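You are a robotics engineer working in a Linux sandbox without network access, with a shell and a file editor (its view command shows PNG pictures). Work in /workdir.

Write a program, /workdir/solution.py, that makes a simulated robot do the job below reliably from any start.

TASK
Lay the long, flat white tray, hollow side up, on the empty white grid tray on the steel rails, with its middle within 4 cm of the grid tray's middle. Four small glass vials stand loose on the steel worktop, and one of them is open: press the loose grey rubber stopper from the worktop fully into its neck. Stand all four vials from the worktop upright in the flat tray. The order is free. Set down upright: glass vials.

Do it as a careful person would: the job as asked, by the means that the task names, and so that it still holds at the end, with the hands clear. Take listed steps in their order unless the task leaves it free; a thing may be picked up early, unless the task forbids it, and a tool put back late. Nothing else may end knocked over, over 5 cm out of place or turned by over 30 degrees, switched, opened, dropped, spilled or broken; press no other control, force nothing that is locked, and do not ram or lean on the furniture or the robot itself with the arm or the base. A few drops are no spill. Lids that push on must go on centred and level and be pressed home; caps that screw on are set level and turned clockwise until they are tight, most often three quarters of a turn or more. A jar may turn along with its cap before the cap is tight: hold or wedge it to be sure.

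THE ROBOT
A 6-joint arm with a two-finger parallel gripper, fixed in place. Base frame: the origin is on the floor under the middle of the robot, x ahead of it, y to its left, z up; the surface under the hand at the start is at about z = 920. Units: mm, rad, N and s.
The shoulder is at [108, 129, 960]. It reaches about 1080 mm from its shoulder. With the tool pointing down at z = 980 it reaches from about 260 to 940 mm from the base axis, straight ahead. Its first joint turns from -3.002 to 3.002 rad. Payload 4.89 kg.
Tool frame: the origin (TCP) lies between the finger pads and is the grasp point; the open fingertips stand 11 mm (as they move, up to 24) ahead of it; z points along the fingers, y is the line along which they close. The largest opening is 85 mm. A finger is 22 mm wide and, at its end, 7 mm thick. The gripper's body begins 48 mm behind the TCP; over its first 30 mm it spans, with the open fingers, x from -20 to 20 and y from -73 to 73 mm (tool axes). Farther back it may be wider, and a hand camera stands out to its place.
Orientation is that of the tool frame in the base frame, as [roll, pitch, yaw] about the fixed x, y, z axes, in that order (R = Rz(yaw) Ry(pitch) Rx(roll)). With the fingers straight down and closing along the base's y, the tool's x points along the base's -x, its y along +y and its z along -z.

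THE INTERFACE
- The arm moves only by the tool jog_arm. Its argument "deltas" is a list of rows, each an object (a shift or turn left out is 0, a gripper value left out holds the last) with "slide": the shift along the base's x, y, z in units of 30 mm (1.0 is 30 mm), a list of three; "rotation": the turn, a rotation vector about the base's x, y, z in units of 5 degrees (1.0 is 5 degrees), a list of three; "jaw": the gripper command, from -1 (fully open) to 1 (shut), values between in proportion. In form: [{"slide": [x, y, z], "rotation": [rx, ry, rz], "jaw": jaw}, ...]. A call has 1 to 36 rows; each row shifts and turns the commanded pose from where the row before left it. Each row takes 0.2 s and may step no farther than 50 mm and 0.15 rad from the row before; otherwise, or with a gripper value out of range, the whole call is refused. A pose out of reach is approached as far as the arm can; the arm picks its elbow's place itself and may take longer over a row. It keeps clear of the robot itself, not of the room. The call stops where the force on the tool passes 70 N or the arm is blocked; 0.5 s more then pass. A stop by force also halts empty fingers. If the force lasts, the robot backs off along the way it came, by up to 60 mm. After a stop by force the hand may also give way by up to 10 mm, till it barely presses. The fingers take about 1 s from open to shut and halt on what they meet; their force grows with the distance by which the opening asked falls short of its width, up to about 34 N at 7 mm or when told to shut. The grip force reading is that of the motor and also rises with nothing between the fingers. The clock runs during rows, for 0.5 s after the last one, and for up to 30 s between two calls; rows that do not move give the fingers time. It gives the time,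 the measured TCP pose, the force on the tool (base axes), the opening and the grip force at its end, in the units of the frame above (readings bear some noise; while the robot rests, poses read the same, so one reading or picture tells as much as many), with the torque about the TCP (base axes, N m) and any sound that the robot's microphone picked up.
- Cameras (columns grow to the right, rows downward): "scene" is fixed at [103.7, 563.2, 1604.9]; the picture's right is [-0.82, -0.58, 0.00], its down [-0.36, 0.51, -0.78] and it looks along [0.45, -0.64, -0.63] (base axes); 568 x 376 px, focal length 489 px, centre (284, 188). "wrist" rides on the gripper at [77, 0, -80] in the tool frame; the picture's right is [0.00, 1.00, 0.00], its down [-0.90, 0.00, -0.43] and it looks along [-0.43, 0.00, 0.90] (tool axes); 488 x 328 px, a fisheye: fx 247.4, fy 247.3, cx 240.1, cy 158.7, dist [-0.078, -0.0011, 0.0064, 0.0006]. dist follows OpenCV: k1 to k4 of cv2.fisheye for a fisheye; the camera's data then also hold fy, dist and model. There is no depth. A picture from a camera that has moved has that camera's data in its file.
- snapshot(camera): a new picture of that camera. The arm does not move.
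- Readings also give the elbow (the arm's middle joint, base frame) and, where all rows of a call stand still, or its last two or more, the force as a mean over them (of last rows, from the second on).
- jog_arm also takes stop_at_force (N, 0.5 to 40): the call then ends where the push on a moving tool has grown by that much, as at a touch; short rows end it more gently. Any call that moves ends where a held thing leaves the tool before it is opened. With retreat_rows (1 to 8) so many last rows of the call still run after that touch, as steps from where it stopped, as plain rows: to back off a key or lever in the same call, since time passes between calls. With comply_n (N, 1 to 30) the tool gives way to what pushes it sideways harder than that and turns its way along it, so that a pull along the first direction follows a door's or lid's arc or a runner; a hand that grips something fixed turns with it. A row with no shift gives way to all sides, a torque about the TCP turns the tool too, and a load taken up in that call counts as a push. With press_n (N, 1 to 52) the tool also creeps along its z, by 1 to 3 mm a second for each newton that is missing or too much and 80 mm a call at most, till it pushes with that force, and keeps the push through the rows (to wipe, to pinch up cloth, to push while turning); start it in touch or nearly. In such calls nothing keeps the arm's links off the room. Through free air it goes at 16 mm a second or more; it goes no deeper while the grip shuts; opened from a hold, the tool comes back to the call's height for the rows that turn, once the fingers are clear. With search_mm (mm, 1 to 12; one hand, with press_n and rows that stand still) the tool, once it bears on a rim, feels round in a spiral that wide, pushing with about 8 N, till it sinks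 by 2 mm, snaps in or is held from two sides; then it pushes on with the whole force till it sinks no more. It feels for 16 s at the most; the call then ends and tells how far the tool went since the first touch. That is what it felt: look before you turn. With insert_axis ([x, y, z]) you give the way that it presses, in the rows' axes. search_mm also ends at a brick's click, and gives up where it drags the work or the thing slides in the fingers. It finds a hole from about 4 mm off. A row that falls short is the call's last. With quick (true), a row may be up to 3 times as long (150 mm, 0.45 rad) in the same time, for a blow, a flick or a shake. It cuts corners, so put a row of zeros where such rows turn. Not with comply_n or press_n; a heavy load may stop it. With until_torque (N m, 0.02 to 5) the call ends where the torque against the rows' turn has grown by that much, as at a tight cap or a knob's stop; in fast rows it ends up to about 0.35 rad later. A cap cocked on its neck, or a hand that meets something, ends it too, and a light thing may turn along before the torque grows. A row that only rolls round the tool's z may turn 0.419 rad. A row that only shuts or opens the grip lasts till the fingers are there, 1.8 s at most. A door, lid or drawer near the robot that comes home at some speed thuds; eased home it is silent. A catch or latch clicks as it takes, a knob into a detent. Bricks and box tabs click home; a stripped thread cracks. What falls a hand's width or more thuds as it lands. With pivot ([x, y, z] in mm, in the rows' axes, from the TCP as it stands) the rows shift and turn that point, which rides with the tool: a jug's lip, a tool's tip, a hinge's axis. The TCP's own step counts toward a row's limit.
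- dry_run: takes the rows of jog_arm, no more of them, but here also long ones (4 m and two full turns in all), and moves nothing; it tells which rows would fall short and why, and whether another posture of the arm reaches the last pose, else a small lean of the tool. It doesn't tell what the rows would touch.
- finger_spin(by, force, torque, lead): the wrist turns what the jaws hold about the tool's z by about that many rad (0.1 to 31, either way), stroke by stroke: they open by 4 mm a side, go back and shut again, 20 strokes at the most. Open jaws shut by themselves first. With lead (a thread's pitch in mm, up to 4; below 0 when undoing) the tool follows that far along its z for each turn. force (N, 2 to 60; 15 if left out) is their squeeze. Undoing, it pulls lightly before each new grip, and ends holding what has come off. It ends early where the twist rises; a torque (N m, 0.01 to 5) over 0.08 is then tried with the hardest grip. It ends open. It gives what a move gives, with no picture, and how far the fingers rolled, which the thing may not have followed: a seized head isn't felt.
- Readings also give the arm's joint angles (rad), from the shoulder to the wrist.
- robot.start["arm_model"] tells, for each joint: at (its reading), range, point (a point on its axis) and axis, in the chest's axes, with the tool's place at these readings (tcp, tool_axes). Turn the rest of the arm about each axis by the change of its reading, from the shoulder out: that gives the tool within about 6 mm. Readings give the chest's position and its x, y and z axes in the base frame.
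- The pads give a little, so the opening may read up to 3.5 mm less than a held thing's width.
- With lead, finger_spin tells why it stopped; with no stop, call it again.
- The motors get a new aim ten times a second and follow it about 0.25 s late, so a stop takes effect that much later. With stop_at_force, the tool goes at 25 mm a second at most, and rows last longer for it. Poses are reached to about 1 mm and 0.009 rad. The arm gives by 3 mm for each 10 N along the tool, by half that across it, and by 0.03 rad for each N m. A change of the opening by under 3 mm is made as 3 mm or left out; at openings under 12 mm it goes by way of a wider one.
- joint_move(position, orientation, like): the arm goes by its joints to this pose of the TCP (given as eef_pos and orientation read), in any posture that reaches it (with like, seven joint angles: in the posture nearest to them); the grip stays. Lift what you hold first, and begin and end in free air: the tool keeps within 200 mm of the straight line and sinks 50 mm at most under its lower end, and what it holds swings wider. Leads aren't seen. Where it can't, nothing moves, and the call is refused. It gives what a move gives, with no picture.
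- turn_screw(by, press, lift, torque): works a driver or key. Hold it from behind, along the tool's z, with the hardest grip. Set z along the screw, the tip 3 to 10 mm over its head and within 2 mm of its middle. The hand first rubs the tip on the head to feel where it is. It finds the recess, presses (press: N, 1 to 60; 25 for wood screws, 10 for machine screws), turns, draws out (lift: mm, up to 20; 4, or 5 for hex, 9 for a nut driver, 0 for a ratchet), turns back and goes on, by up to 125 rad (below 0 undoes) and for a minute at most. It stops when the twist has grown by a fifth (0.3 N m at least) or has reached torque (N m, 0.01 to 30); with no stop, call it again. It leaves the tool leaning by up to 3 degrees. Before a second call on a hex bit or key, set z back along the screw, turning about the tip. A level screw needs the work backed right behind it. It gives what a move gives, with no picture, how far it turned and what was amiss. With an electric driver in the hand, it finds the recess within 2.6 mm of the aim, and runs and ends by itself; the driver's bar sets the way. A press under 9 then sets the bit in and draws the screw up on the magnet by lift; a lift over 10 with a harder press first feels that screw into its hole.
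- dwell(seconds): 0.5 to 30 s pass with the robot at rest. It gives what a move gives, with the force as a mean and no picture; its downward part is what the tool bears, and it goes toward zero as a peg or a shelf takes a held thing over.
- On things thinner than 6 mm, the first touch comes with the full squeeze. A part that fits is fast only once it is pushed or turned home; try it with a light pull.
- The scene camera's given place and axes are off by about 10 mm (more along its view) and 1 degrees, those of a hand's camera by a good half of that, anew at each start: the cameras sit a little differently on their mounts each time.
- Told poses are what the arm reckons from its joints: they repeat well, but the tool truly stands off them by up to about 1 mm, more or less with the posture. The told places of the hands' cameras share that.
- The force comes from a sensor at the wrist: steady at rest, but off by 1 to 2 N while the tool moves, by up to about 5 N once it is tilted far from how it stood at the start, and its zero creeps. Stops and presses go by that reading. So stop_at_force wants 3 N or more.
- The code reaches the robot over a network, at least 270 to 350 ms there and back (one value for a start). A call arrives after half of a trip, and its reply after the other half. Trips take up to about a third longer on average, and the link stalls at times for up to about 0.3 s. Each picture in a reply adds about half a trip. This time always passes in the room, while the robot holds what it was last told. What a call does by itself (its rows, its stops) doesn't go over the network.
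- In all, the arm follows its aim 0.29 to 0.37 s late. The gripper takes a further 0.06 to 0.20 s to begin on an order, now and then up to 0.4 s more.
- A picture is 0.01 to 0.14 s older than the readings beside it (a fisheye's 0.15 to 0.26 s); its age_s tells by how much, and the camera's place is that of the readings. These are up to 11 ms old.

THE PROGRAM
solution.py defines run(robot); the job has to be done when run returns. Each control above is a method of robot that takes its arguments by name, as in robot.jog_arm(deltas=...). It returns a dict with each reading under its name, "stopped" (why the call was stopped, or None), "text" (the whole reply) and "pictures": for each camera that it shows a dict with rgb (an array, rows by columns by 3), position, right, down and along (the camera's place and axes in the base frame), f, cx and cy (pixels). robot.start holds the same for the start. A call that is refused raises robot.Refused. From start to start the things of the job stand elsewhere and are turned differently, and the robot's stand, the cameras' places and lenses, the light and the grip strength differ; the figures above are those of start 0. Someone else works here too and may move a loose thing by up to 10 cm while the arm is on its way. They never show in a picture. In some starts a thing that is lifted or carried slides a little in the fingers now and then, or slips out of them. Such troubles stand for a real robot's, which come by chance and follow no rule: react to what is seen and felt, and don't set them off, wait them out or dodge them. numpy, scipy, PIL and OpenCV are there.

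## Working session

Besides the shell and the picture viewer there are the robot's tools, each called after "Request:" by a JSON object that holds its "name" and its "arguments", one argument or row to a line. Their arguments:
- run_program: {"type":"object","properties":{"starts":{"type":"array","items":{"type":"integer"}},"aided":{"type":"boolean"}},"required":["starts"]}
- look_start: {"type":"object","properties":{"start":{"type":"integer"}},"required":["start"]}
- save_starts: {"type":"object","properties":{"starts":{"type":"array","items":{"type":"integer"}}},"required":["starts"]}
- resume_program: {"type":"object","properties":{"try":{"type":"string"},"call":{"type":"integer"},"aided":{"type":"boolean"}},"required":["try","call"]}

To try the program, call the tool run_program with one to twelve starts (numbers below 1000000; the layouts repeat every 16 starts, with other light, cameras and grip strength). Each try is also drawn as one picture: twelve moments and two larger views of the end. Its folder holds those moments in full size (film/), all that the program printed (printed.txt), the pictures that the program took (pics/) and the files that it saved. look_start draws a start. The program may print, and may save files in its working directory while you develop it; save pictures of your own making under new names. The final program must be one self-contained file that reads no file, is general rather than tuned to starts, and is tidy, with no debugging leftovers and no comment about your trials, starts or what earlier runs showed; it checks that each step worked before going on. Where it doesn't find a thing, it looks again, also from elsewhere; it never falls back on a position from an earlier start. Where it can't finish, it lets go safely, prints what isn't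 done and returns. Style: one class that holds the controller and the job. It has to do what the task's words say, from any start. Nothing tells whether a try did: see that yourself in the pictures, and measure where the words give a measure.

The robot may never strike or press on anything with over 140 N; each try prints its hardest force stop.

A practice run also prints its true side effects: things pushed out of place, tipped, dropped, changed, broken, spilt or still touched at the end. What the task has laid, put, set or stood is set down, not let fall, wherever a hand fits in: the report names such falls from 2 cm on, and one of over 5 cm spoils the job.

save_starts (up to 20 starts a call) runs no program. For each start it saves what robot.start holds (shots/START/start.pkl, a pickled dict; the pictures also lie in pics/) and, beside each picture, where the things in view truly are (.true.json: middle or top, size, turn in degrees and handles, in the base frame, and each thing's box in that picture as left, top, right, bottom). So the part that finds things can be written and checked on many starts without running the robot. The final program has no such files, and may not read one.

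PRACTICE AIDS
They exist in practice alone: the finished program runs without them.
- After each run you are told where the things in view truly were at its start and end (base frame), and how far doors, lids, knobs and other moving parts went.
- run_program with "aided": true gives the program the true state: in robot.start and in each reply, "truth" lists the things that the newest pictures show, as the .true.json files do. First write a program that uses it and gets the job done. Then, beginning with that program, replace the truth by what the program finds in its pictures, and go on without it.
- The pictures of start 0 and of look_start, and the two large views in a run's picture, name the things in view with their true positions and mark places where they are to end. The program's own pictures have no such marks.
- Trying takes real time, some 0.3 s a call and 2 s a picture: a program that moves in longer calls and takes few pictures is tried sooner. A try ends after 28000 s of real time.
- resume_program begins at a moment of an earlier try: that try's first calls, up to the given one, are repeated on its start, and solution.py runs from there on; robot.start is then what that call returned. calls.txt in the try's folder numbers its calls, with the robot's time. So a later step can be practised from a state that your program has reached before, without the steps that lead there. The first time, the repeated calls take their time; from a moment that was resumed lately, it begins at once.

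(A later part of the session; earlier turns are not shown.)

Request:
{"name": "run_program", "arguments": {
  "starts": [50,51,52,53,54,55,56,57,58,59,60,61]
}}

```text
start 50: the program ran to its end; ended at 474 s after 200 calls; force stops 0; side effects: none; picture: runs/021_start50/film.png
truly, at the start (base frame, mm): flat white tray middle [522.0, 144.0, 929.0], turned 95.0 degrees; central grid tray top top [816.0, -126.0, 948.0], turned -90.0 degrees; glass vial middle [623.0, 445.0, 944.0], turned 124.0 degrees; flat tray well top [522.0, 144.0, 925.0], turned 95.0 degrees; stoppered vial middle [550.0, -155.0, 944.0], turned -90.0 degrees; stoppered vial middle [430.0, -165.0, 944.0], turned -90.0 degrees; stoppered vial middle [530.0, 455.0, 944.0], turned -90.0 degrees; rubber stopper middle [430.0, -165.0, 966.0], turned -90.0 degrees; rubber stopper middle [550.0, -155.0, 966.0], turned -90.0 degrees; steel dish middle [380.0, -465.0, 929.0], turned -90.0 degrees
truly, at the end (base frame, mm): flat white tray middle [817.0, -127.0, 957.0], turned 180.0 degrees; central grid tray top top [817.0, -126.0, 948.0], turned -90.0 degrees; glass vial middle [803.0, -127.0, 977.0], turned 55.0 degrees; flat tray well top [817.0, -127.0, 953.0], turned 180.0 degrees; stoppered vial middle [875.0, -127.0, 977.0], turned -61.0 degrees; stoppered vial middle [839.0, -127.0, 977.0], turned -50.0 degrees; stoppered vial middle [767.0, -126.0, 977.0], turned -169.0 degrees; rubber stopper middle [803.0, -127.0, 999.0], turned -135.0 degrees; rubber stopper middle [839.0, -127.0, 999.0], turned -50.0 degrees; rubber stopper middle [767.0, -126.0, 999.0], turned -169.0 degrees; rubber stopper middle [875.0, -127.0, 999.0], turned -61.0 degrees; central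 grid tray middle [817.0, -126.0, 934.0], turned -90.0 degrees
truly, parts that move: lane stop peg slides from 0 (shut) to 25 (open) mm: 0 at the start, 0 to 0 on the way, 0 at the end; infeed switch turns from 0 (shut) to 60 (open) degrees: 0 at the start, 0 to 0 on the way, 0 at the end; main switch turns from 0 (shut) to 60 (open) degrees: 60 at the start, 60 to 60 on the way, 60 at the end; outfeed switch turns from 0 (shut) to 60 (open) degrees: 0 at the start, 0 to 0 on the way, 0 at the end; turntable switch turns from 0 (shut) to 60 (open) degrees: 0 at the start, 0 to 0 on the way, 0 at the end; light switch turns from 0 (shut) to 60 (open) degrees: 60 at the start, 60 to 60 on the way, 60 at the end; fill button slides from 0 (shut) to 4 (open) mm: -0 at the start, -0 to -0 on the way, -0 at the end; reset button slides from 0 (shut) to 4 (open) mm: -0 at the start, -0 to -0 on the way, -0 at the end
Done.

start 51: the program ran to its end; ended at 442 s after 193 calls; force stops 0; side effects: none; picture: runs/021_start51/film.png
truly, at the start (base frame, mm): flat white tray middle [469.0, 57.0, 929.0], turned -8.0 degrees; central grid tray top top [866.0, -176.0, 948.0], turned -90.0 degrees; glass vial middle [546.0, 286.0, 944.0], turned 177.0 degrees; flat tray well top [469.0, 57.0, 925.0], turned -8.0 degrees; stoppered vial middle [600.0, -158.0, 944.0], turned -90.0 degrees; stoppered vial middle [480.0, -168.0, 944.0], turned -90.0 degrees; stoppered vial middle [580.0, 452.0, 944.0], turned -90.0 degrees; rubber stopper middle [470.0, 150.0, 925.0], turned -90.0 degrees; rubber stopper middle [480.0, -168.0, 966.0], turned -90.0 degrees; rubber stopper middle [600.0, -158.0, 966.0], turned -90.0 degrees; rubber stopper middle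 [580.0, 452.0, 966.0], turned -90.0 degrees; lane stop peg middle [770.0, 305.0, 928.0], slid to 0.0 (shut 0.0, open 25.0)
truly, at the end (base frame, mm): flat white tray middle [865.0, -177.0, 957.0], turned 0.0 degrees; central grid tray top top [866.0, -176.0, 948.0], turned -90.0 degrees; glass vial middle [823.0, -177.0, 977.0], turned 111.0 degrees; flat tray well top [865.0, -177.0, 953.0], turned 0.0 degrees; stoppered vial middle [895.0, -176.0, 977.0], turned -60.0 degrees; stoppered vial middle [858.0, -177.0, 977.0], turned -69.0 degrees; stoppered vial middle [787.0, -176.0, 977.0], turned -150.0 degrees; rubber stopper middle [858.0, -177.0, 999.0], turned -69.0 degrees; rubber stopper middle [823.0, -177.0, 999.0], turned -144.0 degrees; rubber stopper middle [895.0, -176.0, 999.0], turned -60.0 degrees; rubber stopper middle [787.0, -176.0, 999.0], turned -150.0 degrees; central grid tray middle [866.0, -176.0, 934.0], turned -90.0 degrees
truly, parts that move: lane stop peg slides from 0 (shut) to 25 (open) mm: 0 at the start, 0 to 0 on the way, 0 at the end; doser plunger slides from 0 (shut) to 20 (open) mm: -0 at the start, -0 to -0 on the way, -0 at the end; digital scale tare button slides from 0 (shut) to 2 (open) mm: -0 at the start, -0 to -0 on the way, -0 at the end; infeed switch turns from 0 (shut) to 60 (open) degrees: 0 at the start, 0 to 0 on the way, 0 at the end; main switch turns from 0 (shut) to 60 (open) degrees: 60 at the start, 60 to 60 on the way, 60 at the end; outfeed switch turns from 0 (shut) to 60 (open) degrees: 0 at the start, 0 to 0 on the way, 0 at the end; fill button slides from 0 (shut) to 4 (open) mm: -0 at the start, -0 to -0 on the way, -0 at the end; turntable switch turns from 0 (shut) to 60 (open) degrees: 0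 at the start, 0 to 0 on the way, 0 at the end
Done.

start 52: the program ran to its end; ended at 485 s after 209 calls; force stops 0; side effects: none; picture: runs/021_start52/film.png
truly, at the start (base frame, mm): flat white tray middle [457.0, -52.0, 929.0], turned -65.0 degrees; central grid tray top top [816.0, -176.0, 948.0], turned -90.0 degrees; glass vial middle [449.0, 350.0, 944.0], turned -165.0 degrees; flat tray well top [457.0, -52.0, 925.0], turned -65.0 degrees; stoppered vial middle [550.0, -267.0, 944.0], turned -90.0 degrees; stoppered vial middle [430.0, -277.0, 944.0], turned -90.0 degrees; stoppered vial middle [530.0, 343.0, 944.0], turned -90.0 degrees; rubber stopper middle [530.0, 343.0, 966.0], turned -90.0 degrees; rubber stopper middle [420.0, 150.0, 925.0], turned -90.0 degrees; lane stop peg middle [720.0, 305.0, 928.0], slid to 0.0 (shut 0.0, open 25.0)
truly, at the end (base frame, mm): flat white tray middle [814.0, -176.0, 957.0], turned 0.0 degrees; central grid tray top top [817.0, -176.0, 948.0], turned -90.0 degrees; glass vial middle [761.0, -177.0, 977.0], turned 112.0 degrees; flat tray well top [814.0, -176.0, 953.0], turned 0.0 degrees; stoppered vial middle [871.0, -177.0, 977.0], turned -40.0 degrees; stoppered vial middle [833.0, -176.0, 977.0], turned -23.0 degrees; stoppered vial middle [796.0, -176.0, 977.0], turned -158.0 degrees; rubber stopper middle [833.0, -176.0, 999.0], turned -23.0 degrees; rubber stopper middle [796.0, -176.0, 999.0], turned -158.0 degrees; rubber stopper middle [871.0, -177.0, 999.0], turned -40.0 degrees; rubber stopper middle [761.0, -177.0, 999.0], turned -170.0 degrees; central grid tray middle [817.0, -176.0, 934.0], turned -90.0 degrees
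truly, parts that move: lane stop peg slides from 0 (shut) to 25 (open) mm: 0 at the start, 0 to 0 on the way, 0 at the end; doser plunger slides from 0 (shut) to 20 (open) mm: -0 at the start, -0 to -0 on the way, -0 at the end; digital scale tare button slides from 0 (shut) to 2 (open) mm: -0 at the start, -0 to -0 on the way, -0 at the end; infeed switch turns from 0 (shut) to 60 (open) degrees: 0 at the start, 0 to 0 on the way, 0 at the end; main switch turns from 0 (shut) to 60 (open) degrees: 60 at the start, 60 to 60 on the way, 60 at the end; outfeed switch turns from 0 (shut) to 60 (open) degrees: 0 at the start, 0 to 0 on the way, 0 at the end; fill button slides from 0 (shut) to 4 (open) mm: -0 at the start, -0 to -0 on the way, -0 at the end; turntable switch turns from 0 (shut) to 60 (open) degrees: 0 at the start, 0 to 0 on the way, 0 at the end
Done.

start 53: the program ran to its end; ended at 459 s after 199 calls; force stops 0; side effects: none; picture: runs/021_start53/film.png
truly, at the start (base frame, mm): flat white tray middle [523.0, 2.0, 929.0], turned -18.0 degrees; central grid tray top top [916.0, -176.0, 948.0], turned -90.0 degrees; glass vial middle [722.0, 433.0, 944.0], turned -52.0 degrees; flat tray well top [523.0, 2.0, 925.0], turned -18.0 degrees; stoppered vial middle [650.0, -301.0, 944.0], turned -90.0 degrees; stoppered vial middle [530.0, -311.0, 944.0], turned -90.0 degrees; stoppered vial middle [630.0, 309.0, 944.0], turned -90.0 degrees; rubber stopper middle [530.0, -311.0, 966.0], turned -90.0 degrees; rubber stopper middle [650.0, -301.0, 966.0], turned -90.0 degrees; rubber stopper middle [520.0, 150.0, 925.0], turned -90.0 degrees; rubber stopper middle [630.0, 309.0, 966.0], turned -90.0 degrees; central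 grid tray middle [916.0, -176.0, 934.0], turned -90.0 degrees
truly, at the end (base frame, mm): flat white tray middle [898.0, -173.0, 957.0], turned 0.0 degrees; central grid tray top top [917.0, -176.0, 948.0], turned -90.0 degrees; glass vial middle [786.0, -173.0, 977.0], turned -113.0 degrees; flat tray well top [898.0, -173.0, 953.0], turned 0.0 degrees; stoppered vial middle [896.0, -172.0, 977.0], turned -39.0 degrees; stoppered vial middle [859.0, -173.0, 977.0], turned -30.0 degrees; stoppered vial middle [823.0, -172.0, 977.0], turned -140.0 degrees; rubber stopper middle [859.0, -173.0, 999.0], turned -30.0 degrees; rubber stopper middle [823.0, -172.0, 999.0], turned -140.0 degrees; rubber stopper middle [896.0, -172.0, 999.0], turned -39.0 degrees; rubber stopper middle [786.0, -173.0, 999.0], turned -120.0 degrees; central grid tray middle [917.0, -176.0, 934.0], turned -90.0 degrees
truly, parts that move: lane stop peg slides from 0 (shut) to 25 (open) mm: 0 at the start, 0 to 0 on the way, 0 at the end; infeed switch turns from 0 (shut) to 60 (open) degrees: 0 at the start, 0 to 0 on the way, 0 at the end; main switch turns from 0 (shut) to 60 (open) degrees: 60 at the start, 60 to 60 on the way, 60 at the end; outfeed switch turns from 0 (shut) to 60 (open) degrees: 0 at the start, 0 to 0 on the way, 0 at the end; fill button slides from 0 (shut) to 4 (open) mm: -0 at the start, -0 to -0 on the way, -0 at the end; turntable switch turns from 0 (shut) to 60 (open) degrees: 0 at the start, 0 to 0 on the way, 0 at the end; doser plunger slides from 0 (shut) to 20 (open) mm: -0 at the start, -0 to -0 on the way, -0 at the end; digital scale tare button slides from 0 (shut) to 2 (open) mm: -0 at the start, -0 to -0 on the way, -0 at the end
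Done.

start 54: the program ran to its end; ended at 1540 s after 687 calls; force stops 0; side effects: none; picture: runs/021_start54/film.png
truly, at the start (base frame, mm): flat white tray middle [521.0, 78.0, 929.0], turned 175.0 degrees; central grid tray top top [916.0, -126.0, 948.0], turned -90.0 degrees; glass vial middle [591.0, 605.0, 944.0], turned 48.0 degrees; flat tray well top [521.0, 78.0, 925.0], turned 175.0 degrees; stoppered vial middle [650.0, -125.0, 944.0], turned -90.0 degrees; stoppered vial middle [530.0, -135.0, 944.0], turned -90.0 degrees; stoppered vial middle [630.0, 485.0, 944.0], turned -90.0 degrees; rubber stopper middle [520.0, 200.0, 925.0], turned -90.0 degrees; rubber stopper middle [630.0, 485.0, 966.0], turned -90.0 degrees
truly, at the end (base frame, mm): flat white tray middle [901.0, -130.0, 957.0], turned -180.0 degrees; central grid tray top top [916.0, -126.0, 948.0], turned -90.0 degrees; glass vial middle [591.0, 605.0, 944.0], turned 48.0 degrees; flat tray well top [901.0, -130.0, 953.0], turned -180.0 degrees; stoppered vial middle [900.0, -136.0, 977.0], turned -69.0 degrees; stoppered vial middle [508.0, -171.0, 944.0], turned -105.0 degrees; stoppered vial middle [630.0, 485.0, 944.0], turned -90.0 degrees; rubber stopper middle [508.0, -171.0, 966.0], turned -105.0 degrees; steel dish middle [480.0, -435.0, 929.0], turned -90.0 degrees; rubber stopper middle [900.0, -136.0, 999.0], turned -69.0 degrees; central grid tray middle [916.0, -126.0, 934.0], turned -90.0 degrees
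truly, parts that move: lane stop peg slides from 0 (shut) to 25 (open) mm: 0 at the start, 0 to 0 on the way, 0 at the end; doser plunger slides from 0 (shut) to 20 (open) mm: -0 at the start, -0 to -0 on the way, -0 at the end; infeed switch turns from 0 (shut) to 60 (open) degrees: 0 at the start, 0 to 0 on the way, 0 at the end; main switch turns from 0 (shut) to 60 (open) degrees: 60 at the start, 60 to 60 on the way, 60 at the end; outfeed switch turns from 0 (shut) to 60 (open) degrees: 0 at the start, 0 to 0 on the way, 0 at the end; fill button slides from 0 (shut) to 4 (open) mm: -0 at the start, -0 to -0 on the way, -0 at the end; turntable switch turns from 0 (shut) to 60 (open) degrees: 0 at the start, 0 to 0 on the way, 0 at the end; reset button slides from 0 (shut) to 4 (open) mm: -0 at the start, -0 to -0 on the way, -0 at the end
Trouble: the stopper didn't stay in the neck.
Trouble: the stopper didn't stay in the neck.
Trouble: the stopper didn't stay in the neck.
Trouble: the stopper didn't stay in the neck.
Trouble: the stopper didn't stay in the neck.
Trouble: a vial isn't standing in the tray.
Trouble: something is in the way under the vial.
Trouble: something is in the way under the vial.
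Trouble: something is in the way under the vial.
Trouble: something is in the way under the vial.
Trouble: something is in the way under the vial.
Trouble: something is in the way under the vial.
Trouble: something is in the way under the vial.
Trouble: something is in the way under the vial.
Not done: the stopper isn't in the open vial; not all vials stand in the flat tray.

start 55: the program ran to its end; ended at 456 s after 206 calls; force stops 0; side effects: none; picture: runs/021_start55/film.png
truly, at the start (base frame, mm): flat white tray middle [613.0, -311.0, 929.0], turned -176.0 degrees; central grid tray top top [916.0, -126.0, 948.0], turned -90.0 degrees; glass vial middle [681.0, -90.0, 944.0], turned 161.0 degrees; flat tray well top [613.0, -311.0, 925.0], turned -176.0 degrees; stoppered vial middle [650.0, -482.0, 944.0], turned -90.0 degrees; stoppered vial middle [530.0, -492.0, 944.0], turned -90.0 degrees; stoppered vial middle [630.0, 128.0, 944.0], turned -90.0 degrees; rubber stopper middle [630.0, 128.0, 966.0], turned -90.0 degrees; rubber stopper middle [520.0, 200.0, 925.0], turned -90.0 degrees; lane stop peg middle [820.0, 355.0, 928.0], slid to 0.0 (shut 0.0, open 25.0)
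truly, at the end (base frame, mm): flat white tray middle [906.0, -126.0, 957.0], turned 180.0 degrees; central grid tray top top [916.0, -126.0, 948.0], turned -90.0 degrees; glass vial middle [905.0, -125.0, 977.0], turned 170.0 degrees; flat tray well top [906.0, -126.0, 953.0], turned 180.0 degrees; stoppered vial middle [832.0, -125.0, 977.0], turned -23.0 degrees; stoppered vial middle [796.0, -125.0, 977.0], turned 0.0 degrees; stoppered vial middle [869.0, -124.0, 977.0], turned -113.0 degrees; rubber stopper middle [869.0, -124.0, 999.0], turned -113.0 degrees; rubber stopper middle [832.0, -125.0, 999.0], turned -23.0 degrees; rubber stopper middle [905.0, -125.0, 999.0], turned -136.0 degrees; rubber stopper middle [796.0, -125.0, 999.0], turned 0.0 degrees; central grid tray middle [916.0, -126.0, 934.0], turned -90.0 degrees
truly, parts that move: lane stop peg slides from 0 (shut) to 25 (open) mm: 0 at the start, 0 to 0 on the way, 0 at the end; infeed switch turns from 0 (shut) to 60 (open) degrees: 0 at the start, 0 to 0 on the way, 0 at the end; main switch turns from 0 (shut) to 60 (open) degrees: 60 at the start, 60 to 60 on the way, 60 at the end; outfeed switch turns from 0 (shut) to 60 (open) degrees: 0 at the start, 0 to 0 on the way, 0 at the end; fill button slides from 0 (shut) to 4 (open) mm: -0 at the start, -0 to -0 on the way, -0 at the end; turntable switch turns from 0 (shut) to 60 (open) degrees: 0 at the start, 0 to 0 on the way, 0 at the end; reset button slides from 0 (shut) to 4 (open) mm: -0 at the start, -0 to -0 on the way, -0 at the end; emergency stop button slides from 0 (shut) to 8 (open) mm: 0 at the start, 0 to 0 on the way, 0 at the end
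Done.

start 56: the program ran to its end; ended at 449 s after 192 calls; force stops 0; side effects: none; picture: runs/021_start56/film.png
truly, at the start (base frame, mm): flat white tray middle [587.0, -39.0, 929.0], turned 178.0 degrees; central grid tray top top [916.0, -76.0, 948.0], turned -90.0 degrees; glass vial middle [605.0, 301.0, 944.0], turned -173.0 degrees; flat tray well top [587.0, -39.0, 925.0], turned 178.0 degrees; stoppered vial middle [650.0, -401.0, 944.0], turned -90.0 degrees; stoppered vial middle [530.0, -411.0, 944.0], turned -90.0 degrees; stoppered vial middle [630.0, 209.0, 944.0], turned -90.0 degrees; rubber stopper middle [630.0, 209.0, 966.0], turned -90.0 degrees; rubber stopper middle [520.0, 250.0, 925.0], turned -90.0 degrees; central grid tray middle [916.0, -76.0, 934.0], turned -90.0 degrees
truly, at the end (base frame, mm): flat white tray middle [913.0, -76.0, 957.0], turned -180.0 degrees; central grid tray top top [917.0, -76.0, 948.0], turned -90.0 degrees; glass vial middle [804.0, -77.0, 977.0], turned 136.0 degrees; flat tray well top [913.0, -76.0, 953.0], turned -180.0 degrees; stoppered vial middle [912.0, -77.0, 977.0], turned -29.0 degrees; stoppered vial middle [840.0, -76.0, 977.0], turned -11.0 degrees; stoppered vial middle [877.0, -77.0, 977.0], turned -130.0 degrees; rubber stopper middle [877.0, -77.0, 999.0], turned -130.0 degrees; rubber stopper middle [840.0, -76.0, 999.0], turned -11.0 degrees; rubber stopper middle [912.0, -77.0, 999.0], turned -29.0 degrees; rubber stopper middle [804.0, -77.0, 999.0], turned -136.0 degrees; central grid tray middle [917.0, -76.0, 934.0], turned -90.0 degrees
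truly, parts that move: lane stop peg slides from 0 (shut) to 25 (open) mm: 0 at the start, 0 to 0 on the way, 0 at the end; doser plunger slides from 0 (shut) to 20 (open) mm: -0 at the start, -0 to -0 on the way, -0 at the end; infeed switch turns from 0 (shut) to 60 (open) degrees: 0 at the start, 0 to 0 on the way, 0 at the end; main switch turns from 0 (shut) to 60 (open) degrees: 60 at the start, 60 to 60 on the way, 60 at the end; outfeed switch turns from 0 (shut) to 60 (open) degrees: 0 at the start, 0 to 0 on the way, 0 at the end; fill button slides from 0 (shut) to 4 (open) mm: -0 at the start, -0 to -0 on the way, -0 at the end; turntable switch turns from 0 (shut) to 60 (open) degrees: 0 at the start, 0 to 0 on the way, 0 at the end; reset button slides from 0 (shut) to 4 (open) mm: -0 at the start, -0 to -0 on the way, -0 at the end
Done.

start 57: the program ran to its end; ended at 469 s after 207 calls; force stops 0; side effects: none; picture: runs/021_start57/film.png
truly, at the start (base frame, mm): flat white tray middle [519.0, -128.0, 929.0], turned -12.0 degrees; central grid tray top top [816.0, -76.0, 948.0], turned -90.0 degrees; glass vial middle [574.0, 26.0, 944.0], turned -150.0 degrees; flat tray well top [519.0, -128.0, 925.0], turned -12.0 degrees; stoppered vial middle [550.0, -300.0, 944.0], turned -90.0 degrees; stoppered vial middle [430.0, -310.0, 944.0], turned -90.0 degrees; stoppered vial middle [530.0, 310.0, 944.0], turned -90.0 degrees; rubber stopper middle [530.0, 310.0, 966.0], turned -90.0 degrees; rubber stopper middle [420.0, 250.0, 925.0], turned -90.0 degrees
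truly, at the end (base frame, mm): flat white tray middle [816.0, -76.0, 957.0], turned 0.0 degrees; central grid tray top top [816.0, -76.0, 948.0], turned -90.0 degrees; glass vial middle [873.0, -74.0, 977.0], turned -159.0 degrees; flat tray well top [816.0, -76.0, 953.0], turned 0.0 degrees; stoppered vial middle [835.0, -75.0, 977.0], turned -30.0 degrees; stoppered vial middle [799.0, -75.0, 977.0], turned -20.0 degrees; stoppered vial middle [762.0, -75.0, 977.0], turned -159.0 degrees; rubber stopper middle [799.0, -75.0, 999.0], turned -20.0 degrees; rubber stopper middle [835.0, -75.0, 999.0], turned -30.0 degrees; rubber stopper middle [762.0, -75.0, 999.0], turned -159.0 degrees; rubber stopper middle [873.0, -74.0, 999.0], turned -149.0 degrees; central grid tray middle [816.0, -76.0, 934.0], turned -90.0 degrees
truly, parts that move: lane stop peg slides from 0 (shut) to 25 (open) mm: 0 at the start, 0 to 0 on the way, 0 at the end; doser plunger slides from 0 (shut) to 20 (open) mm: -0 at the start, -0 to -0 on the way, -0 at the end; infeed switch turns from 0 (shut) to 60 (open) degrees: 0 at the start, 0 to 0 on the way, 0 at the end; main switch turns from 0 (shut) to 60 (open) degrees: 60 at the start, 60 to 60 on the way, 60 at the end; outfeed switch turns from 0 (shut) to 60 (open) degrees: 0 at the start, 0 to 0 on the way, 0 at the end; fill button slides from 0 (shut) to 4 (open) mm: -0 at the start, -0 to -0 on the way, -0 at the end; turntable switch turns from 0 (shut) to 60 (open) degrees: 0 at the start, 0 to 0 on the way, 0 at the end; reset button slides from 0 (shut) to 4 (open) mm: -0 at the start, -0 to -0 on the way, -0 at the end
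Done.

start 58: the program ran to its end; ended at 1293 s after 642 calls; force stops 0; side effects: none; picture: runs/021_start58/film.png
truly, at the start (base frame, mm): flat white tray middle [457.0, -163.0, 929.0], turned 170.0 degrees; central grid tray top top [816.0, -176.0, 948.0], turned -90.0 degrees; glass vial middle [503.0, 213.0, 944.0], turned 115.0 degrees; flat tray well top [457.0, -163.0, 925.0], turned 170.0 degrees; stoppered vial middle [550.0, -285.0, 944.0], turned -90.0 degrees; stoppered vial middle [430.0, -295.0, 944.0], turned -90.0 degrees; stoppered vial middle [530.0, 325.0, 944.0], turned -90.0 degrees; rubber stopper middle [530.0, 325.0, 966.0], turned -90.0 degrees; rubber stopper middle [420.0, 150.0, 925.0], turned -90.0 degrees; doser plunger middle [575.0, 700.0, 1138.0], slid to -0.0 (shut 0.0, open 20.0); lane stop peg middle [720.0, 305.0, 928.0], slid to 0.0 (shut 0.0, open 25.0)
truly, at the end (base frame, mm): flat white tray middle [457.0, -163.0, 929.0], turned 170.0 degrees; central grid tray top top [816.0, -176.0, 948.0], turned -90.0 degrees; glass vial middle [503.0, 213.0, 944.0], turned 115.0 degrees; flat tray well top [457.0, -163.0, 925.0], turned 170.0 degrees; stoppered vial middle [550.0, -285.0, 944.0], turned -90.0 degrees; stoppered vial middle [430.0, -295.0, 944.0], turned -90.0 degrees; stoppered vial middle [530.0, 325.0, 944.0], turned -90.0 degrees; rubber stopper middle [430.0, -295.0, 966.0], turned -90.0 degrees; rubber stopper middle [550.0, -285.0, 966.0], turned -90.0 degrees; rubber stopper middle [451.0, 139.0, 925.0], turned -94.0 degrees; central grid tray middle [816.0, -176.0, 934.0], turned -90.0 degrees
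truly, parts that move: doser plunger slides from 0 (shut) to 20 (open) mm: -0 at the start, -0 to -0 on the way, -0 at the end; lane stop peg slides from 0 (shut) to 25 (open) mm: 0 at the start, 0 to 0 on the way, 0 at the end; digital scale tare button slides from 0 (shut) to 2 (open) mm: -0 at the start, -0 to -0 on the way, -0 at the end; infeed switch turns from 0 (shut) to 60 (open) degrees: 0 at the start, 0 to 0 on the way, 0 at the end; main switch turns from 0 (shut) to 60 (open) degrees: 60 at the start, 60 to 60 on the way, 60 at the end; outfeed switch turns from 0 (shut) to 60 (open) degrees: 0 at the start, 0 to 0 on the way, 0 at the end; fill button slides from 0 (shut) to 4 (open) mm: -0 at the start, -0 to -0 on the way, -0 at the end; turntable switch turns from 0 (shut) to 60 (open) degrees: 0 at the start, 0 to 0 on the way, 0 at the end
Trouble: the fingers missed the stopper.
Trouble: the fingers missed the stopper.
Trouble: the fingers missed the stopper.
Trouble: the fingers missed the stopper.
Trouble: the fingers missed the stopper.
Trouble: the fingers missed the flat tray.
Trouble: the fingers missed the flat tray.
Trouble: the fingers missed the flat tray.
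Trouble: the fingers missed the flat tray.
Trouble: the fingers missed the flat tray.
Trouble: the fingers missed the flat tray.
Trouble: the fingers missed the flat tray.
Trouble: the fingers missed the flat tray.
Trouble: the fingers missed the flat tray.
Not done: the stopper isn't in the open vial; the flat tray isn't in the middle of the grid tray; not all vials stand in the flat tray.

start 59: the program ran to its end; ended at 1945 s after 985 calls; force stops 0; side effects: out vial tipped; picture: runs/021_start59/film.png
truly, at the start (base frame, mm): flat white tray middle [506.0, -126.0, 929.0], turned 157.0 degrees; central grid tray top top [816.0, -176.0, 948.0], turned -90.0 degrees; glass vial middle [599.0, 25.0, 944.0], turned 97.0 degrees; flat tray well top [506.0, -126.0, 925.0], turned 157.0 degrees; stoppered vial middle [550.0, -318.0, 944.0], turned -90.0 degrees; stoppered vial middle [430.0, -328.0, 944.0], turned -90.0 degrees; stoppered vial middle [530.0, 292.0, 944.0], turned -90.0 degrees; rubber stopper middle [530.0, 292.0, 966.0], turned -90.0 degrees; rubber stopper middle [420.0, 150.0, 925.0], turned -90.0 degrees
truly, at the end (base frame, mm): flat white tray middle [815.0, -171.0, 957.0], turned -180.0 degrees; central grid tray top top [816.0, -176.0, 948.0], turned -90.0 degrees; glass vial middle [600.0, 26.0, 944.0], turned 97.0 degrees; flat tray well top [815.0, -171.0, 953.0], turned -180.0 degrees; stoppered vial middle [870.0, -163.0, 977.0], turned -24.0 degrees; stoppered vial middle [479.0, -312.0, 931.0], turned 169.0 degrees; rubber stopper middle [482.0, -334.0, 930.0], turned 170.0 degrees; central grid tray middle [816.0, -176.0, 934.0], turned -90.0 degrees; rubber stopper middle [870.0, -163.0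, 999.0], turned -24.0 degrees
truly, parts that move: lane stop peg slides from 0 (shut) to 25 (open) mm: 0 at the start, 0 to 0 on the way, 0 at the end; doser plunger slides from 0 (shut) to 20 (open) mm: -0 at the start, -0 to -0 on the way, -0 at the end; digital scale tare button slides from 0 (shut) to 2 (open) mm: -0 at the start, -0 to -0 on the way, -0 at the end; infeed switch turns from 0 (shut) to 60 (open) degrees: 0 at the start, 0 to 0 on the way, 0 at the end; main switch turns from 0 (shut) to 60 (open) degrees: 60 at the start, 60 to 60 on the way, 60 at the end; outfeed switch turns from 0 (shut) to 60 (open) degrees: 0 at the start, 0 to 0 on the way, 0 at the end; fill button slides from 0 (shut) to 4 (open) mm: -0 at the start, -0 to -0 on the way, -0 at the end; turntable switch turns from 0 (shut) to 60 (open) degrees: 0 at the start, 0 to 0 on the way, 0 at the end
Trouble: the stopper didn't enter the neck.
Trouble: the stopper didn't enter the neck.
Trouble: the stopper didn't enter the neck.
Trouble: the stopper didn't enter the neck.
Trouble: the stopper didn't enter the neck.
Trouble: a vial isn't standing in the tray.
Trouble: something is in the way under the vial.
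Trouble: the vial slipped out of the fingers.
Trouble: something is in the way under the vial.
Trouble: something is in the way under the vial.
Trouble: something is in the way under the vial.
Trouble: something is in the way under the vial.
Trouble: something is in the way under the vial.
Trouble: the vial slipped out of the fingers.
Not done: the stopper isn't in the open vial; not all vials stand in the flat tray.

start 60: the program ran to its end; ended at 450 s after 194 calls; force stops 0; side effects: none; picture: runs/021_start60/film.png
truly, at the start (base frame, mm): flat white tray middle [520.0, -307.0, 929.0], turned 170.0 degrees; central grid tray top top [866.0, -126.0, 948.0], turned -90.0 degrees; glass vial middle [641.0, -85.0, 944.0], turned 16.0 degrees; flat tray well top [520.0, -307.0, 925.0], turned 170.0 degrees; stoppered vial middle [600.0, -497.0, 944.0], turned -90.0 degrees; stoppered vial middle [480.0, -507.0, 944.0], turned -90.0 degrees; stoppered vial middle [580.0, 113.0, 944.0], turned -90.0 degrees; rubber stopper middle [580.0, 113.0, 966.0], turned -90.0 degrees; rubber stopper middle [470.0, 200.0, 925.0], turned -90.0 degrees; lane stop peg middle [770.0, 355.0, 928.0], slid to 0.0 (shut 0.0, open 25.0)
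truly, at the end (base frame, mm): flat white tray middle [865.0, -127.0, 957.0], turned 180.0 degrees; central grid tray top top [867.0, -126.0, 948.0], turned -90.0 degrees; glass vial middle [904.0, -127.0, 977.0], turned 35.0 degrees; flat tray well top [865.0, -127.0, 953.0], turned 180.0 degrees; stoppered vial middle [829.0, -127.0, 977.0], turned -10.0 degrees; stoppered vial middle [793.0, -127.0, 977.0], turned 0.0 degrees; stoppered vial middle [867.0, -127.0, 977.0], turned -112.0 degrees; rubber stopper middle [867.0, -127.0, 999.0], turned -112.0 degrees; rubber stopper middle [829.0, -127.0, 999.0], turned -10.0 degrees; rubber stopper middle [904.0, -127.0, 999.0], turned -137.0 degrees; rubber stopper middle [793.0, -127.0, 999.0], turned 0.0 degrees; central grid tray middle [867.0, -126.0, 934.0], turned -90.0 degrees
truly, parts that move: lane stop peg slides from 0 (shut) to 25 (open) mm: 0 at the start, 0 to 0 on the way, 0 at the end; doser plunger slides from 0 (shut) to 20 (open) mm: -0 at the start, -0 to -0 on the way, -0 at the end; infeed switch turns from 0 (shut) to 60 (open) degrees: 0 at the start, 0 to 0 on the way, 0 at the end; main switch turns from 0 (shut) to 60 (open) degrees: 60 at the start, 60 to 60 on the way, 60 at the end; outfeed switch turns from 0 (shut) to 60 (open) degrees: 0 at the start, 0 to 0 on the way, 0 at the end; fill button slides from 0 (shut) to 4 (open) mm: -0 at the start, -0 to -0 on the way, -0 at the end; turntable switch turns from 0 (shut) to 60 (open) degrees: 0 at the start, 0 to 0 on the way, 0 at the end; reset button slides from 0 (shut) to 4 (open) mm: -0 at the start, -0 to -0 on the way, -0 at the end
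Done.

start 61: the program ran to its end; ended at 465 s after 201 calls; force stops 0; side effects: none; picture: runs/021_start61/film.png
truly, at the start (base frame, mm): flat white tray middle [475.0, -21.0, 929.0], turned -174.0 degrees; central grid tray top top [816.0, -126.0, 948.0], turned -90.0 degrees; glass vial middle [523.0, 223.0, 944.0], turned 39.0 degrees; flat tray well top [475.0, -21.0, 925.0], turned -174.0 degrees; stoppered vial middle [550.0, -207.0, 944.0], turned -90.0 degrees; stoppered vial middle [430.0, -217.0, 944.0], turned -90.0 degrees; stoppered vial middle [530.0, 403.0, 944.0], turned -90.0 degrees; rubber stopper middle [550.0, -207.0, 966.0], turned -90.0 degrees; rubber stopper middle [430.0, -217.0, 966.0], turned -90.0 degrees; central grid tray middle [816.0, -126.0, 934.0], turned -90.0 degrees
truly, at the end (base frame, mm): flat white tray middle [817.0, -126.0, 957.0], turned -180.0 degrees; central grid tray top top [816.0, -126.0, 948.0], turned -90.0 degrees; glass vial middle [800.0, -126.0, 977.0], turned -12.0 degrees; flat tray well top [817.0, -126.0, 953.0], turned -180.0 degrees; stoppered vial middle [874.0, -127.0, 977.0], turned -50.0 degrees; stoppered vial middle [836.0, -126.0, 977.0], turned -40.0 degrees; stoppered vial middle [762.0, -128.0, 977.0], turned -157.0 degrees; rubber stopper middle [800.0, -126.0, 999.0], turned -136.0 degrees; rubber stopper middle [836.0, -126.0, 999.0], turned -40.0 degrees; rubber stopper middle [762.0, -128.0, 999.0], turned -157.0 degrees; rubber stopper middle [874.0, -127.0, 999.0], turned -50.0 degrees; central grid tray middle [816.0, -126.0, 934.0], turned -90.0 degrees
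truly, parts that move: lane stop peg slides from 0 (shut) to 25 (open) mm: 0 at the start, 0 to 0 on the way, 0 at the end; infeed switch turns from 0 (shut) to 60 (open) degrees: 0 at the start, 0 to 0 on the way, 0 at the end; main switch turns from 0 (shut) to 60 (open) degrees: 60 at the start, 60 to 60 on the way, 60 at the end; fill button slides from 0 (shut) to 4 (open) mm: -0 at the start, -0 to -0 on the way, -0 at the end; outfeed switch turns from 0 (shut) to 60 (open) degrees: 0 at the start, 0 to 0 on the way, 0 at the end; turntable switch turns from 0 (shut) to 60 (open) degrees: 0 at the start, 0 to 0 on the way, 0 at the end; reset button slides from 0 (shut) to 4 (open) mm: -0 at the start, -0 to -0 on the way, -0 at the end; doser plunger slides from 0 (shut) to 20 (open) mm: -0 at the start, -0 to -0 on the way, -0 at the end
Done.
```

```bash
cd /workdir; grep -H MOUNT runs/021*/trace.txt | cut -c6-; echo; grep -m1 -B16 'PRINT' runs/021_start58/trace.txt | cut -c1-200; grep -m1 -B7 'missed the flat' runs/021_start58/trace.txt | cut -c1-200; for s in 54 59; do echo == $s; grep -v '^  #' runs/021_start$s/trace.txt | sed -E 's/ floor=[0-9.]+//g; s/ slope=0.00//' | cut -c1-330 | head -24; done
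```

```text
021_start50/trace.txt:MOUNT [2.21, 1.48, -1.09] [-0.11, -0.66, 0.08] table 920.0
021_start51/trace.txt:MOUNT [-7.98, 1.82, -8.88] [-0.12, -0.22, 0.17] table 920.0
021_start52/trace.txt:MOUNT [-1.71, 2.89, -10.46] [0.3, 0.02, 0.13] table 920.0
021_start53/trace.txt:MOUNT [2.79, -2.61, -6.1] [0.21, 0.14, -0.06] table 920.0
021_start54/trace.txt:MOUNT [2.31, -0.37, -6.84] [0.11, 0.08, -0.19] table 920.0
021_start55/trace.txt:MOUNT [0.43, 1.55, -3.31] [-0.13, 0.04, 0.14] table 920.0
021_start56/trace.txt:MOUNT [1.05, 6.52, -9.38] [-0.13, 0.28, 0.21] table 920.0
021_start57/trace.txt:MOUNT [1.39, -0.17, -6.73] [0.32, 0.53, -0.15] table 920.0
021_start58/trace.txt:MOUNT [-1.22, -4.2, 0.97] [-0.28, -0.05, 0.18] table 920.0
021_start59/trace.txt:MOUNT [-1.02, 2.47, -3.19] [-0.53, -0.09, -0.1] table 920.0
021_start60/trace.txt:MOUNT [0.72, -1.02, -2.04] [-0.17, -0.41, -0.87] table 920.0
021_start61/trace.txt:MOUNT [-1.1, 2.77, 7.84] [-0.0, -0.62, 0.54] table 920.0

    locate n1 w14 d[10.1, -9.4] s0.70
inspect -> {xy=[497.8, 197.2] floor=920.00 score=0.73 stoppered=False yaw=0.87}
next_vial -> {xy=[497.8, 197.2] floor=920.00 score=0.73 stoppered=False yaw=0.87}
  #42 t96 [403.9, 143.4, 1060.2] att[40.0, 0.0, -0.0] F[-1.0, 1.1, -0.5] M[-0.18, -0.13, 0.0] w85.3 g0.0   
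  #43 picture
    locate n1 w14 d[7.5, -8.4] s0.74
inspect -> {xy=[412.05, 135.3] floor=920.00 score=0.85 yaw=0.70}
  #44 t98 [404.1, 143.5, 1060.3] att[40.0, 0.0, -0.0] F[-0.6, 1.1, -0.4] M[-0.15, -0.08, 0.0] w33.5 g0.0   
  #45 t101 [412.1, 135.6, 966.3] att[40.0, -0.0, 0.0] F[0.5, 0.4, -0.2] M[-0.06, 0.09, 0.02] w33.5 g0.1   
  #46 picture
    locate n1 w2 d[-1.0, -0.2] s0.65
  #47 t104 [412.1, 135.9, 943.3] att[40.0, 0.0, 0.0] F[-0.5, 0.5, 1.4] M[-0.1, 0.0, -0.01] w33.5 g0.0 {'stop_at_force': 4.0} stopped in row 11: the force on the tool changed by as much as was asked; t
  #48 t106 [412.1, 135.9, 943.3] att[40.0, -0.0, 0.0] F[0.5, 1.1, 0.9] M[-0.16, 0.05, 0.01] w33.5 g0.3 {'stop_at_force': 4.0} stopped in row 3: the force on the tool changed by as much as was asked; t
  #49 t107 [412.0, 134.9, 947.1] att[40.0, 0.0, -0.0] F[0.0, 0.2, 0.1] M[-0.02, -0.01, -0.01] w33.5 g0.2   
  #50 t110 [412.0, 135.0, 947.1] att[40.0, 0.0, -0.0] F[-0.1, 0.2, 0.6] M[-0.04, -0.01, -0.01] w12.7 g0.1   
  #51 t112 [412.0, 135.0, 947.1] att[40.0, 0.0, -0.0] F[-0.2, 0.4, 0.2] M[-0.06, -0.03, -0.01] w32.7 g0.0   
PRINT Trouble: the fingers missed the stopper.
  #276 t533 [465.8, -144.7, 979.3] att[-9.0, 0.0, 0.0] F[-1.0, 1.1, 0.4] M[-0.16, -0.12, 0.0] w44.0 g0.1   
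  #277 t534 [466.0, -144.6, 978.5] att[-9.0, -0.0, -0.0] F[-1.1, 0.5, 0.1] M[-0.07, -0.14, 0.01] w44.0 g0.1   
  #278 t536 [466.0, -144.8, 959.9] att[-9.0, -0.0, -0.0] F[-0.4, 1.1, 0.9] M[-0.19, -0.09, 0.0] w44.0 g0.0 {'stop_at_force': 4.0} stopped in row 9: the force on the tool changed by as much as was aske
  #279 t538 [465.5, -144.3, 959.8] att[-9.0, -0.0, -0.0] F[-0.5, 0.9, 0.7] M[-0.14, -0.07, -0.01] w44.0 g0.0 {'stop_at_force': 4.0} stopped in row 3: the force on the tool changed by as much as was as
  #280 t539 [465.5, -144.4, 962.8] att[-9.0, 0.0, 0.0] F[-0.4, 0.6, 0.7] M[-0.07, -0.04, 0.01] w44.0 g0.0   
  #281 t543 [465.5, -144.4, 962.8] att[-9.0, 0.0, 0.0] F[-0.8, 0.8, 0.3] M[-0.11, -0.1, 0.0] w14.9 g0.0   
  #282 t544 [465.5, -144.4, 962.8] att[-9.0, 0.0, 0.0] F[-0.8, 0.5, 0.8] M[-0.06, -0.09, -0.01] w38.1 g0.1   
PRINT Trouble: the fingers missed the flat tray.
== 54
MOUNT [2.31, -0.37, -6.84] [0.11, 0.08, -0.19] table 920.0
find_grid -> {xy=[924.0, -132.0] heading=0.00 score=0.24}
find_tray -> {xy=[530.0, 72.0] heading=-0.09 score=0.19}
find_tray -> None
find_tray -> None
SURVEY vials [{xy=[537.5, -140.4] score=0.88 stoppered=True} {xy=[657.35, -130.55] score=0.81 stoppered=True} {xy=[636.95, 479.05] score=0.79 stoppered=True} {xy=[598.1, 599.0] score=0.73 stoppered=False}] stoppers [{xy=[527.6, 194.3] score=0.91}] tray {xy=[530.0, 72.0] heading=-0.09 score=0.19} grid {xy=[924.0, -132.0] slope=0.
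    locate n1 w14 d[-1.3, 13.1] s0.72
inspect -> {xy=[596.8, 612.15] score=0.73 stoppered=False yaw=1.57}
next_vial -> {xy=[596.8, 612.15] score=0.73 stoppered=False yaw=1.57}
    locate n1 w14 d[1.3, 6.0] s0.74
inspect -> {xy=[528.9, 200.35] score=0.91 yaw=0.70}
    locate n1 w2 d[-1.0, 0.0] s0.68
grip -> None
pick_stopper -> None
    locate n1 w14 d[0.4, 0.0] s0.69
inspect -> {xy=[597.2, 612.15] score=0.73 stoppered=False yaw=1.57}
next_vial -> {xy=[597.2, 612.15] score=0.73 stoppered=False yaw=1.57}
    locate n2 w8 d[2.0, -8.9] s0.47
stopper_offset -> [0.0, 0.0]
    locate n1 w8 d[1.7, 0.9] s0.67
stopper_offset -> [0.0, 0.0]
insert_stopper -> None
    locate n1 w14 d[-4.3, 8.5] s0.56
    locate n2 w14 d[-4.4, 9.0] s0.31
== 59
MOUNT [-1.02, 2.47, -3.19] [-0.53, -0.09, -0.1] table 920.0
find_grid -> {xy=[808.0, -170.0] heading=0.00 score=0.27}
find_tray -> {xy=[498.0, -120.0] heading=-0.40 score=0.20}
find_tray -> None
find_tray -> None
SURVEY vials [{xy=[521.95, 297.95] score=0.90 stoppered=True} {xy=[541.9, -311.5] score=0.82 stoppered=True} {xy=[421.75, -321.5] score=0.77 stoppered=True} {xy=[590.85, 30.95] score=0.74 stoppered=False} {xy=[653.2, -223.5] score=0.55 stoppered=False} {xy=[653.05, -246.2] score=0.50 stoppered=False} {xy=[653.65, -80.6] score=0.
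    locate n1 w14 d[-1.5, -1.0] s0.71
inspect -> {xy=[589.3, 29.95] score=0.74 stoppered=False yaw=0.17}
next_vial -> {xy=[589.3, 29.95] score=0.74 stoppered=False yaw=0.17}
    locate n1 w14 d[-2.5, -6.4] s0.75
inspect -> {xy=[409.1, 149.6] score=0.86 yaw=0.70}
    locate n1 w2 d[-1.1, -0.4] s0.68
grip -> None
pick_stopper -> None
    locate n1 w14 d[-0.6, -0.1] s0.70
inspect -> {xy=[588.7, 29.8] score=0.74 stoppered=False yaw=0.17}
next_vial -> {xy=[588.7, 29.8] score=0.74 stoppered=False yaw=0.17}
    locate n2 w8 d[1.1, 0.3] s0.70
stopper_offset -> [0.0, 0.0]
    locate n1 w8 d[0.1, 0.3] s0.72
stopper_offset -> [0.0, 0.0]
    locate n1 w8 d[-0.3, 0.3] s0.71
stopper_offset -> [0.0, 0.0]
    locate n1 w8 d[0.1, 0.0] s0.73
```

```bash
cd /workdir && ls runs/021_start58/pics | head -4; cat dev/ev3.py | head -50; cat dev/layouts.py | head -30; nproc; ls -d runs/0*/ | wc -l; ls runs | cut -c1-3 | uniq -c | tr '\n' ' '
```

```text
000_scene.json
000_scene.png
000_wrist.json
000_wrist.png
from lids import *
np.set_printoptions(suppress=True,precision=2,linewidth=200)
for run in sorted(glob.glob('runs/00[78]_*')+['runs/010_start23']):
    m=mount_of(run)
    if m is None: continue
    job=newjob(); job.mount=m; P=pics(run); cv=close_views(run)
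    ks=sorted(P)[:12] if '010' not in run else sorted(P)[7:19]
    job.views=[view_of(job,P[k]) for k in ks]; job.read_survey()
    print(run,[f"{v.score:.2f}{'S' if v.stoppered else 'o'}" for v in job.vials],[f"{v.score:.2f}" for v in job.stoppers],end=' | ')
    for xy,ks in cv[:7]:
        for k in ks:
            v=view_of(job,P[k]); r=job.locate([v],VIAL,xy,920.,5); print(f"{r.score:.2f}{'S' if job.is_stoppered([v],r) else 'o'+str(np.round(r.xy-xy,1))}",end=' ')
    print()
import glob,json,numpy as np,re
def layouts():
    out={}
    for f in glob.glob('/workdir/shots/*/pics/*.true.json')+glob.glob('/workdir/runs/*/pics/000*.true.json'):
        s=int(re.search(r'(?:shots/|start)(\d+)/',f)[1])%16; L=out.setdefault(s,{'vials':set()})
        for t in json.load(open(f))['things']:
            if t['name']=='flat white tray': L['tray']=(t['centre'][:2],t['yaw'])
            if t['name']=='central grid tray top': L['grid']=t['top'][:2]
            if t['name'] in('glass vial','stoppered vial') and t['centre'][0]<760 and t['centre'][2]==944: L['vials'].add(tuple(t['centre'][:2]))
            if t['name']=='rubber stopper' and t['centre'][2]==925: L['stopper']=t['centre'][:2]
    return out
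if __name__=='__main__':
    import sys; sys.path.insert(0,'/workdir/dev')
    from main import *
    for s,L in sorted(layouts().items()):
        if 'tray' not in L or 'grid' not in L: print(s,L); continue
        xy,h=np.array(L['tray'][0]),wrap(np.radians(L['tray'][1]),np.pi); V=np.array(sorted(L['vials'])); g=np.array(L['grid'])
        room=[(np.abs(in_frame(V,xy+t*(g-xy),h*(1-t)))-TRAY_HALF).max(-1).min()-12.5 for t in np.linspace(0,1,11)]
        print(s,xy,int(np.degrees(h)),g,len(V),np.int32(room))
2
87
      1 002       1 003       1 004       8 005       8 006       2 007       8 008       2 009       3 010       2 011       2 012       8 013       1 014       2 015       4 016       2 017      12 018       4 019       4 020      12 021 
```

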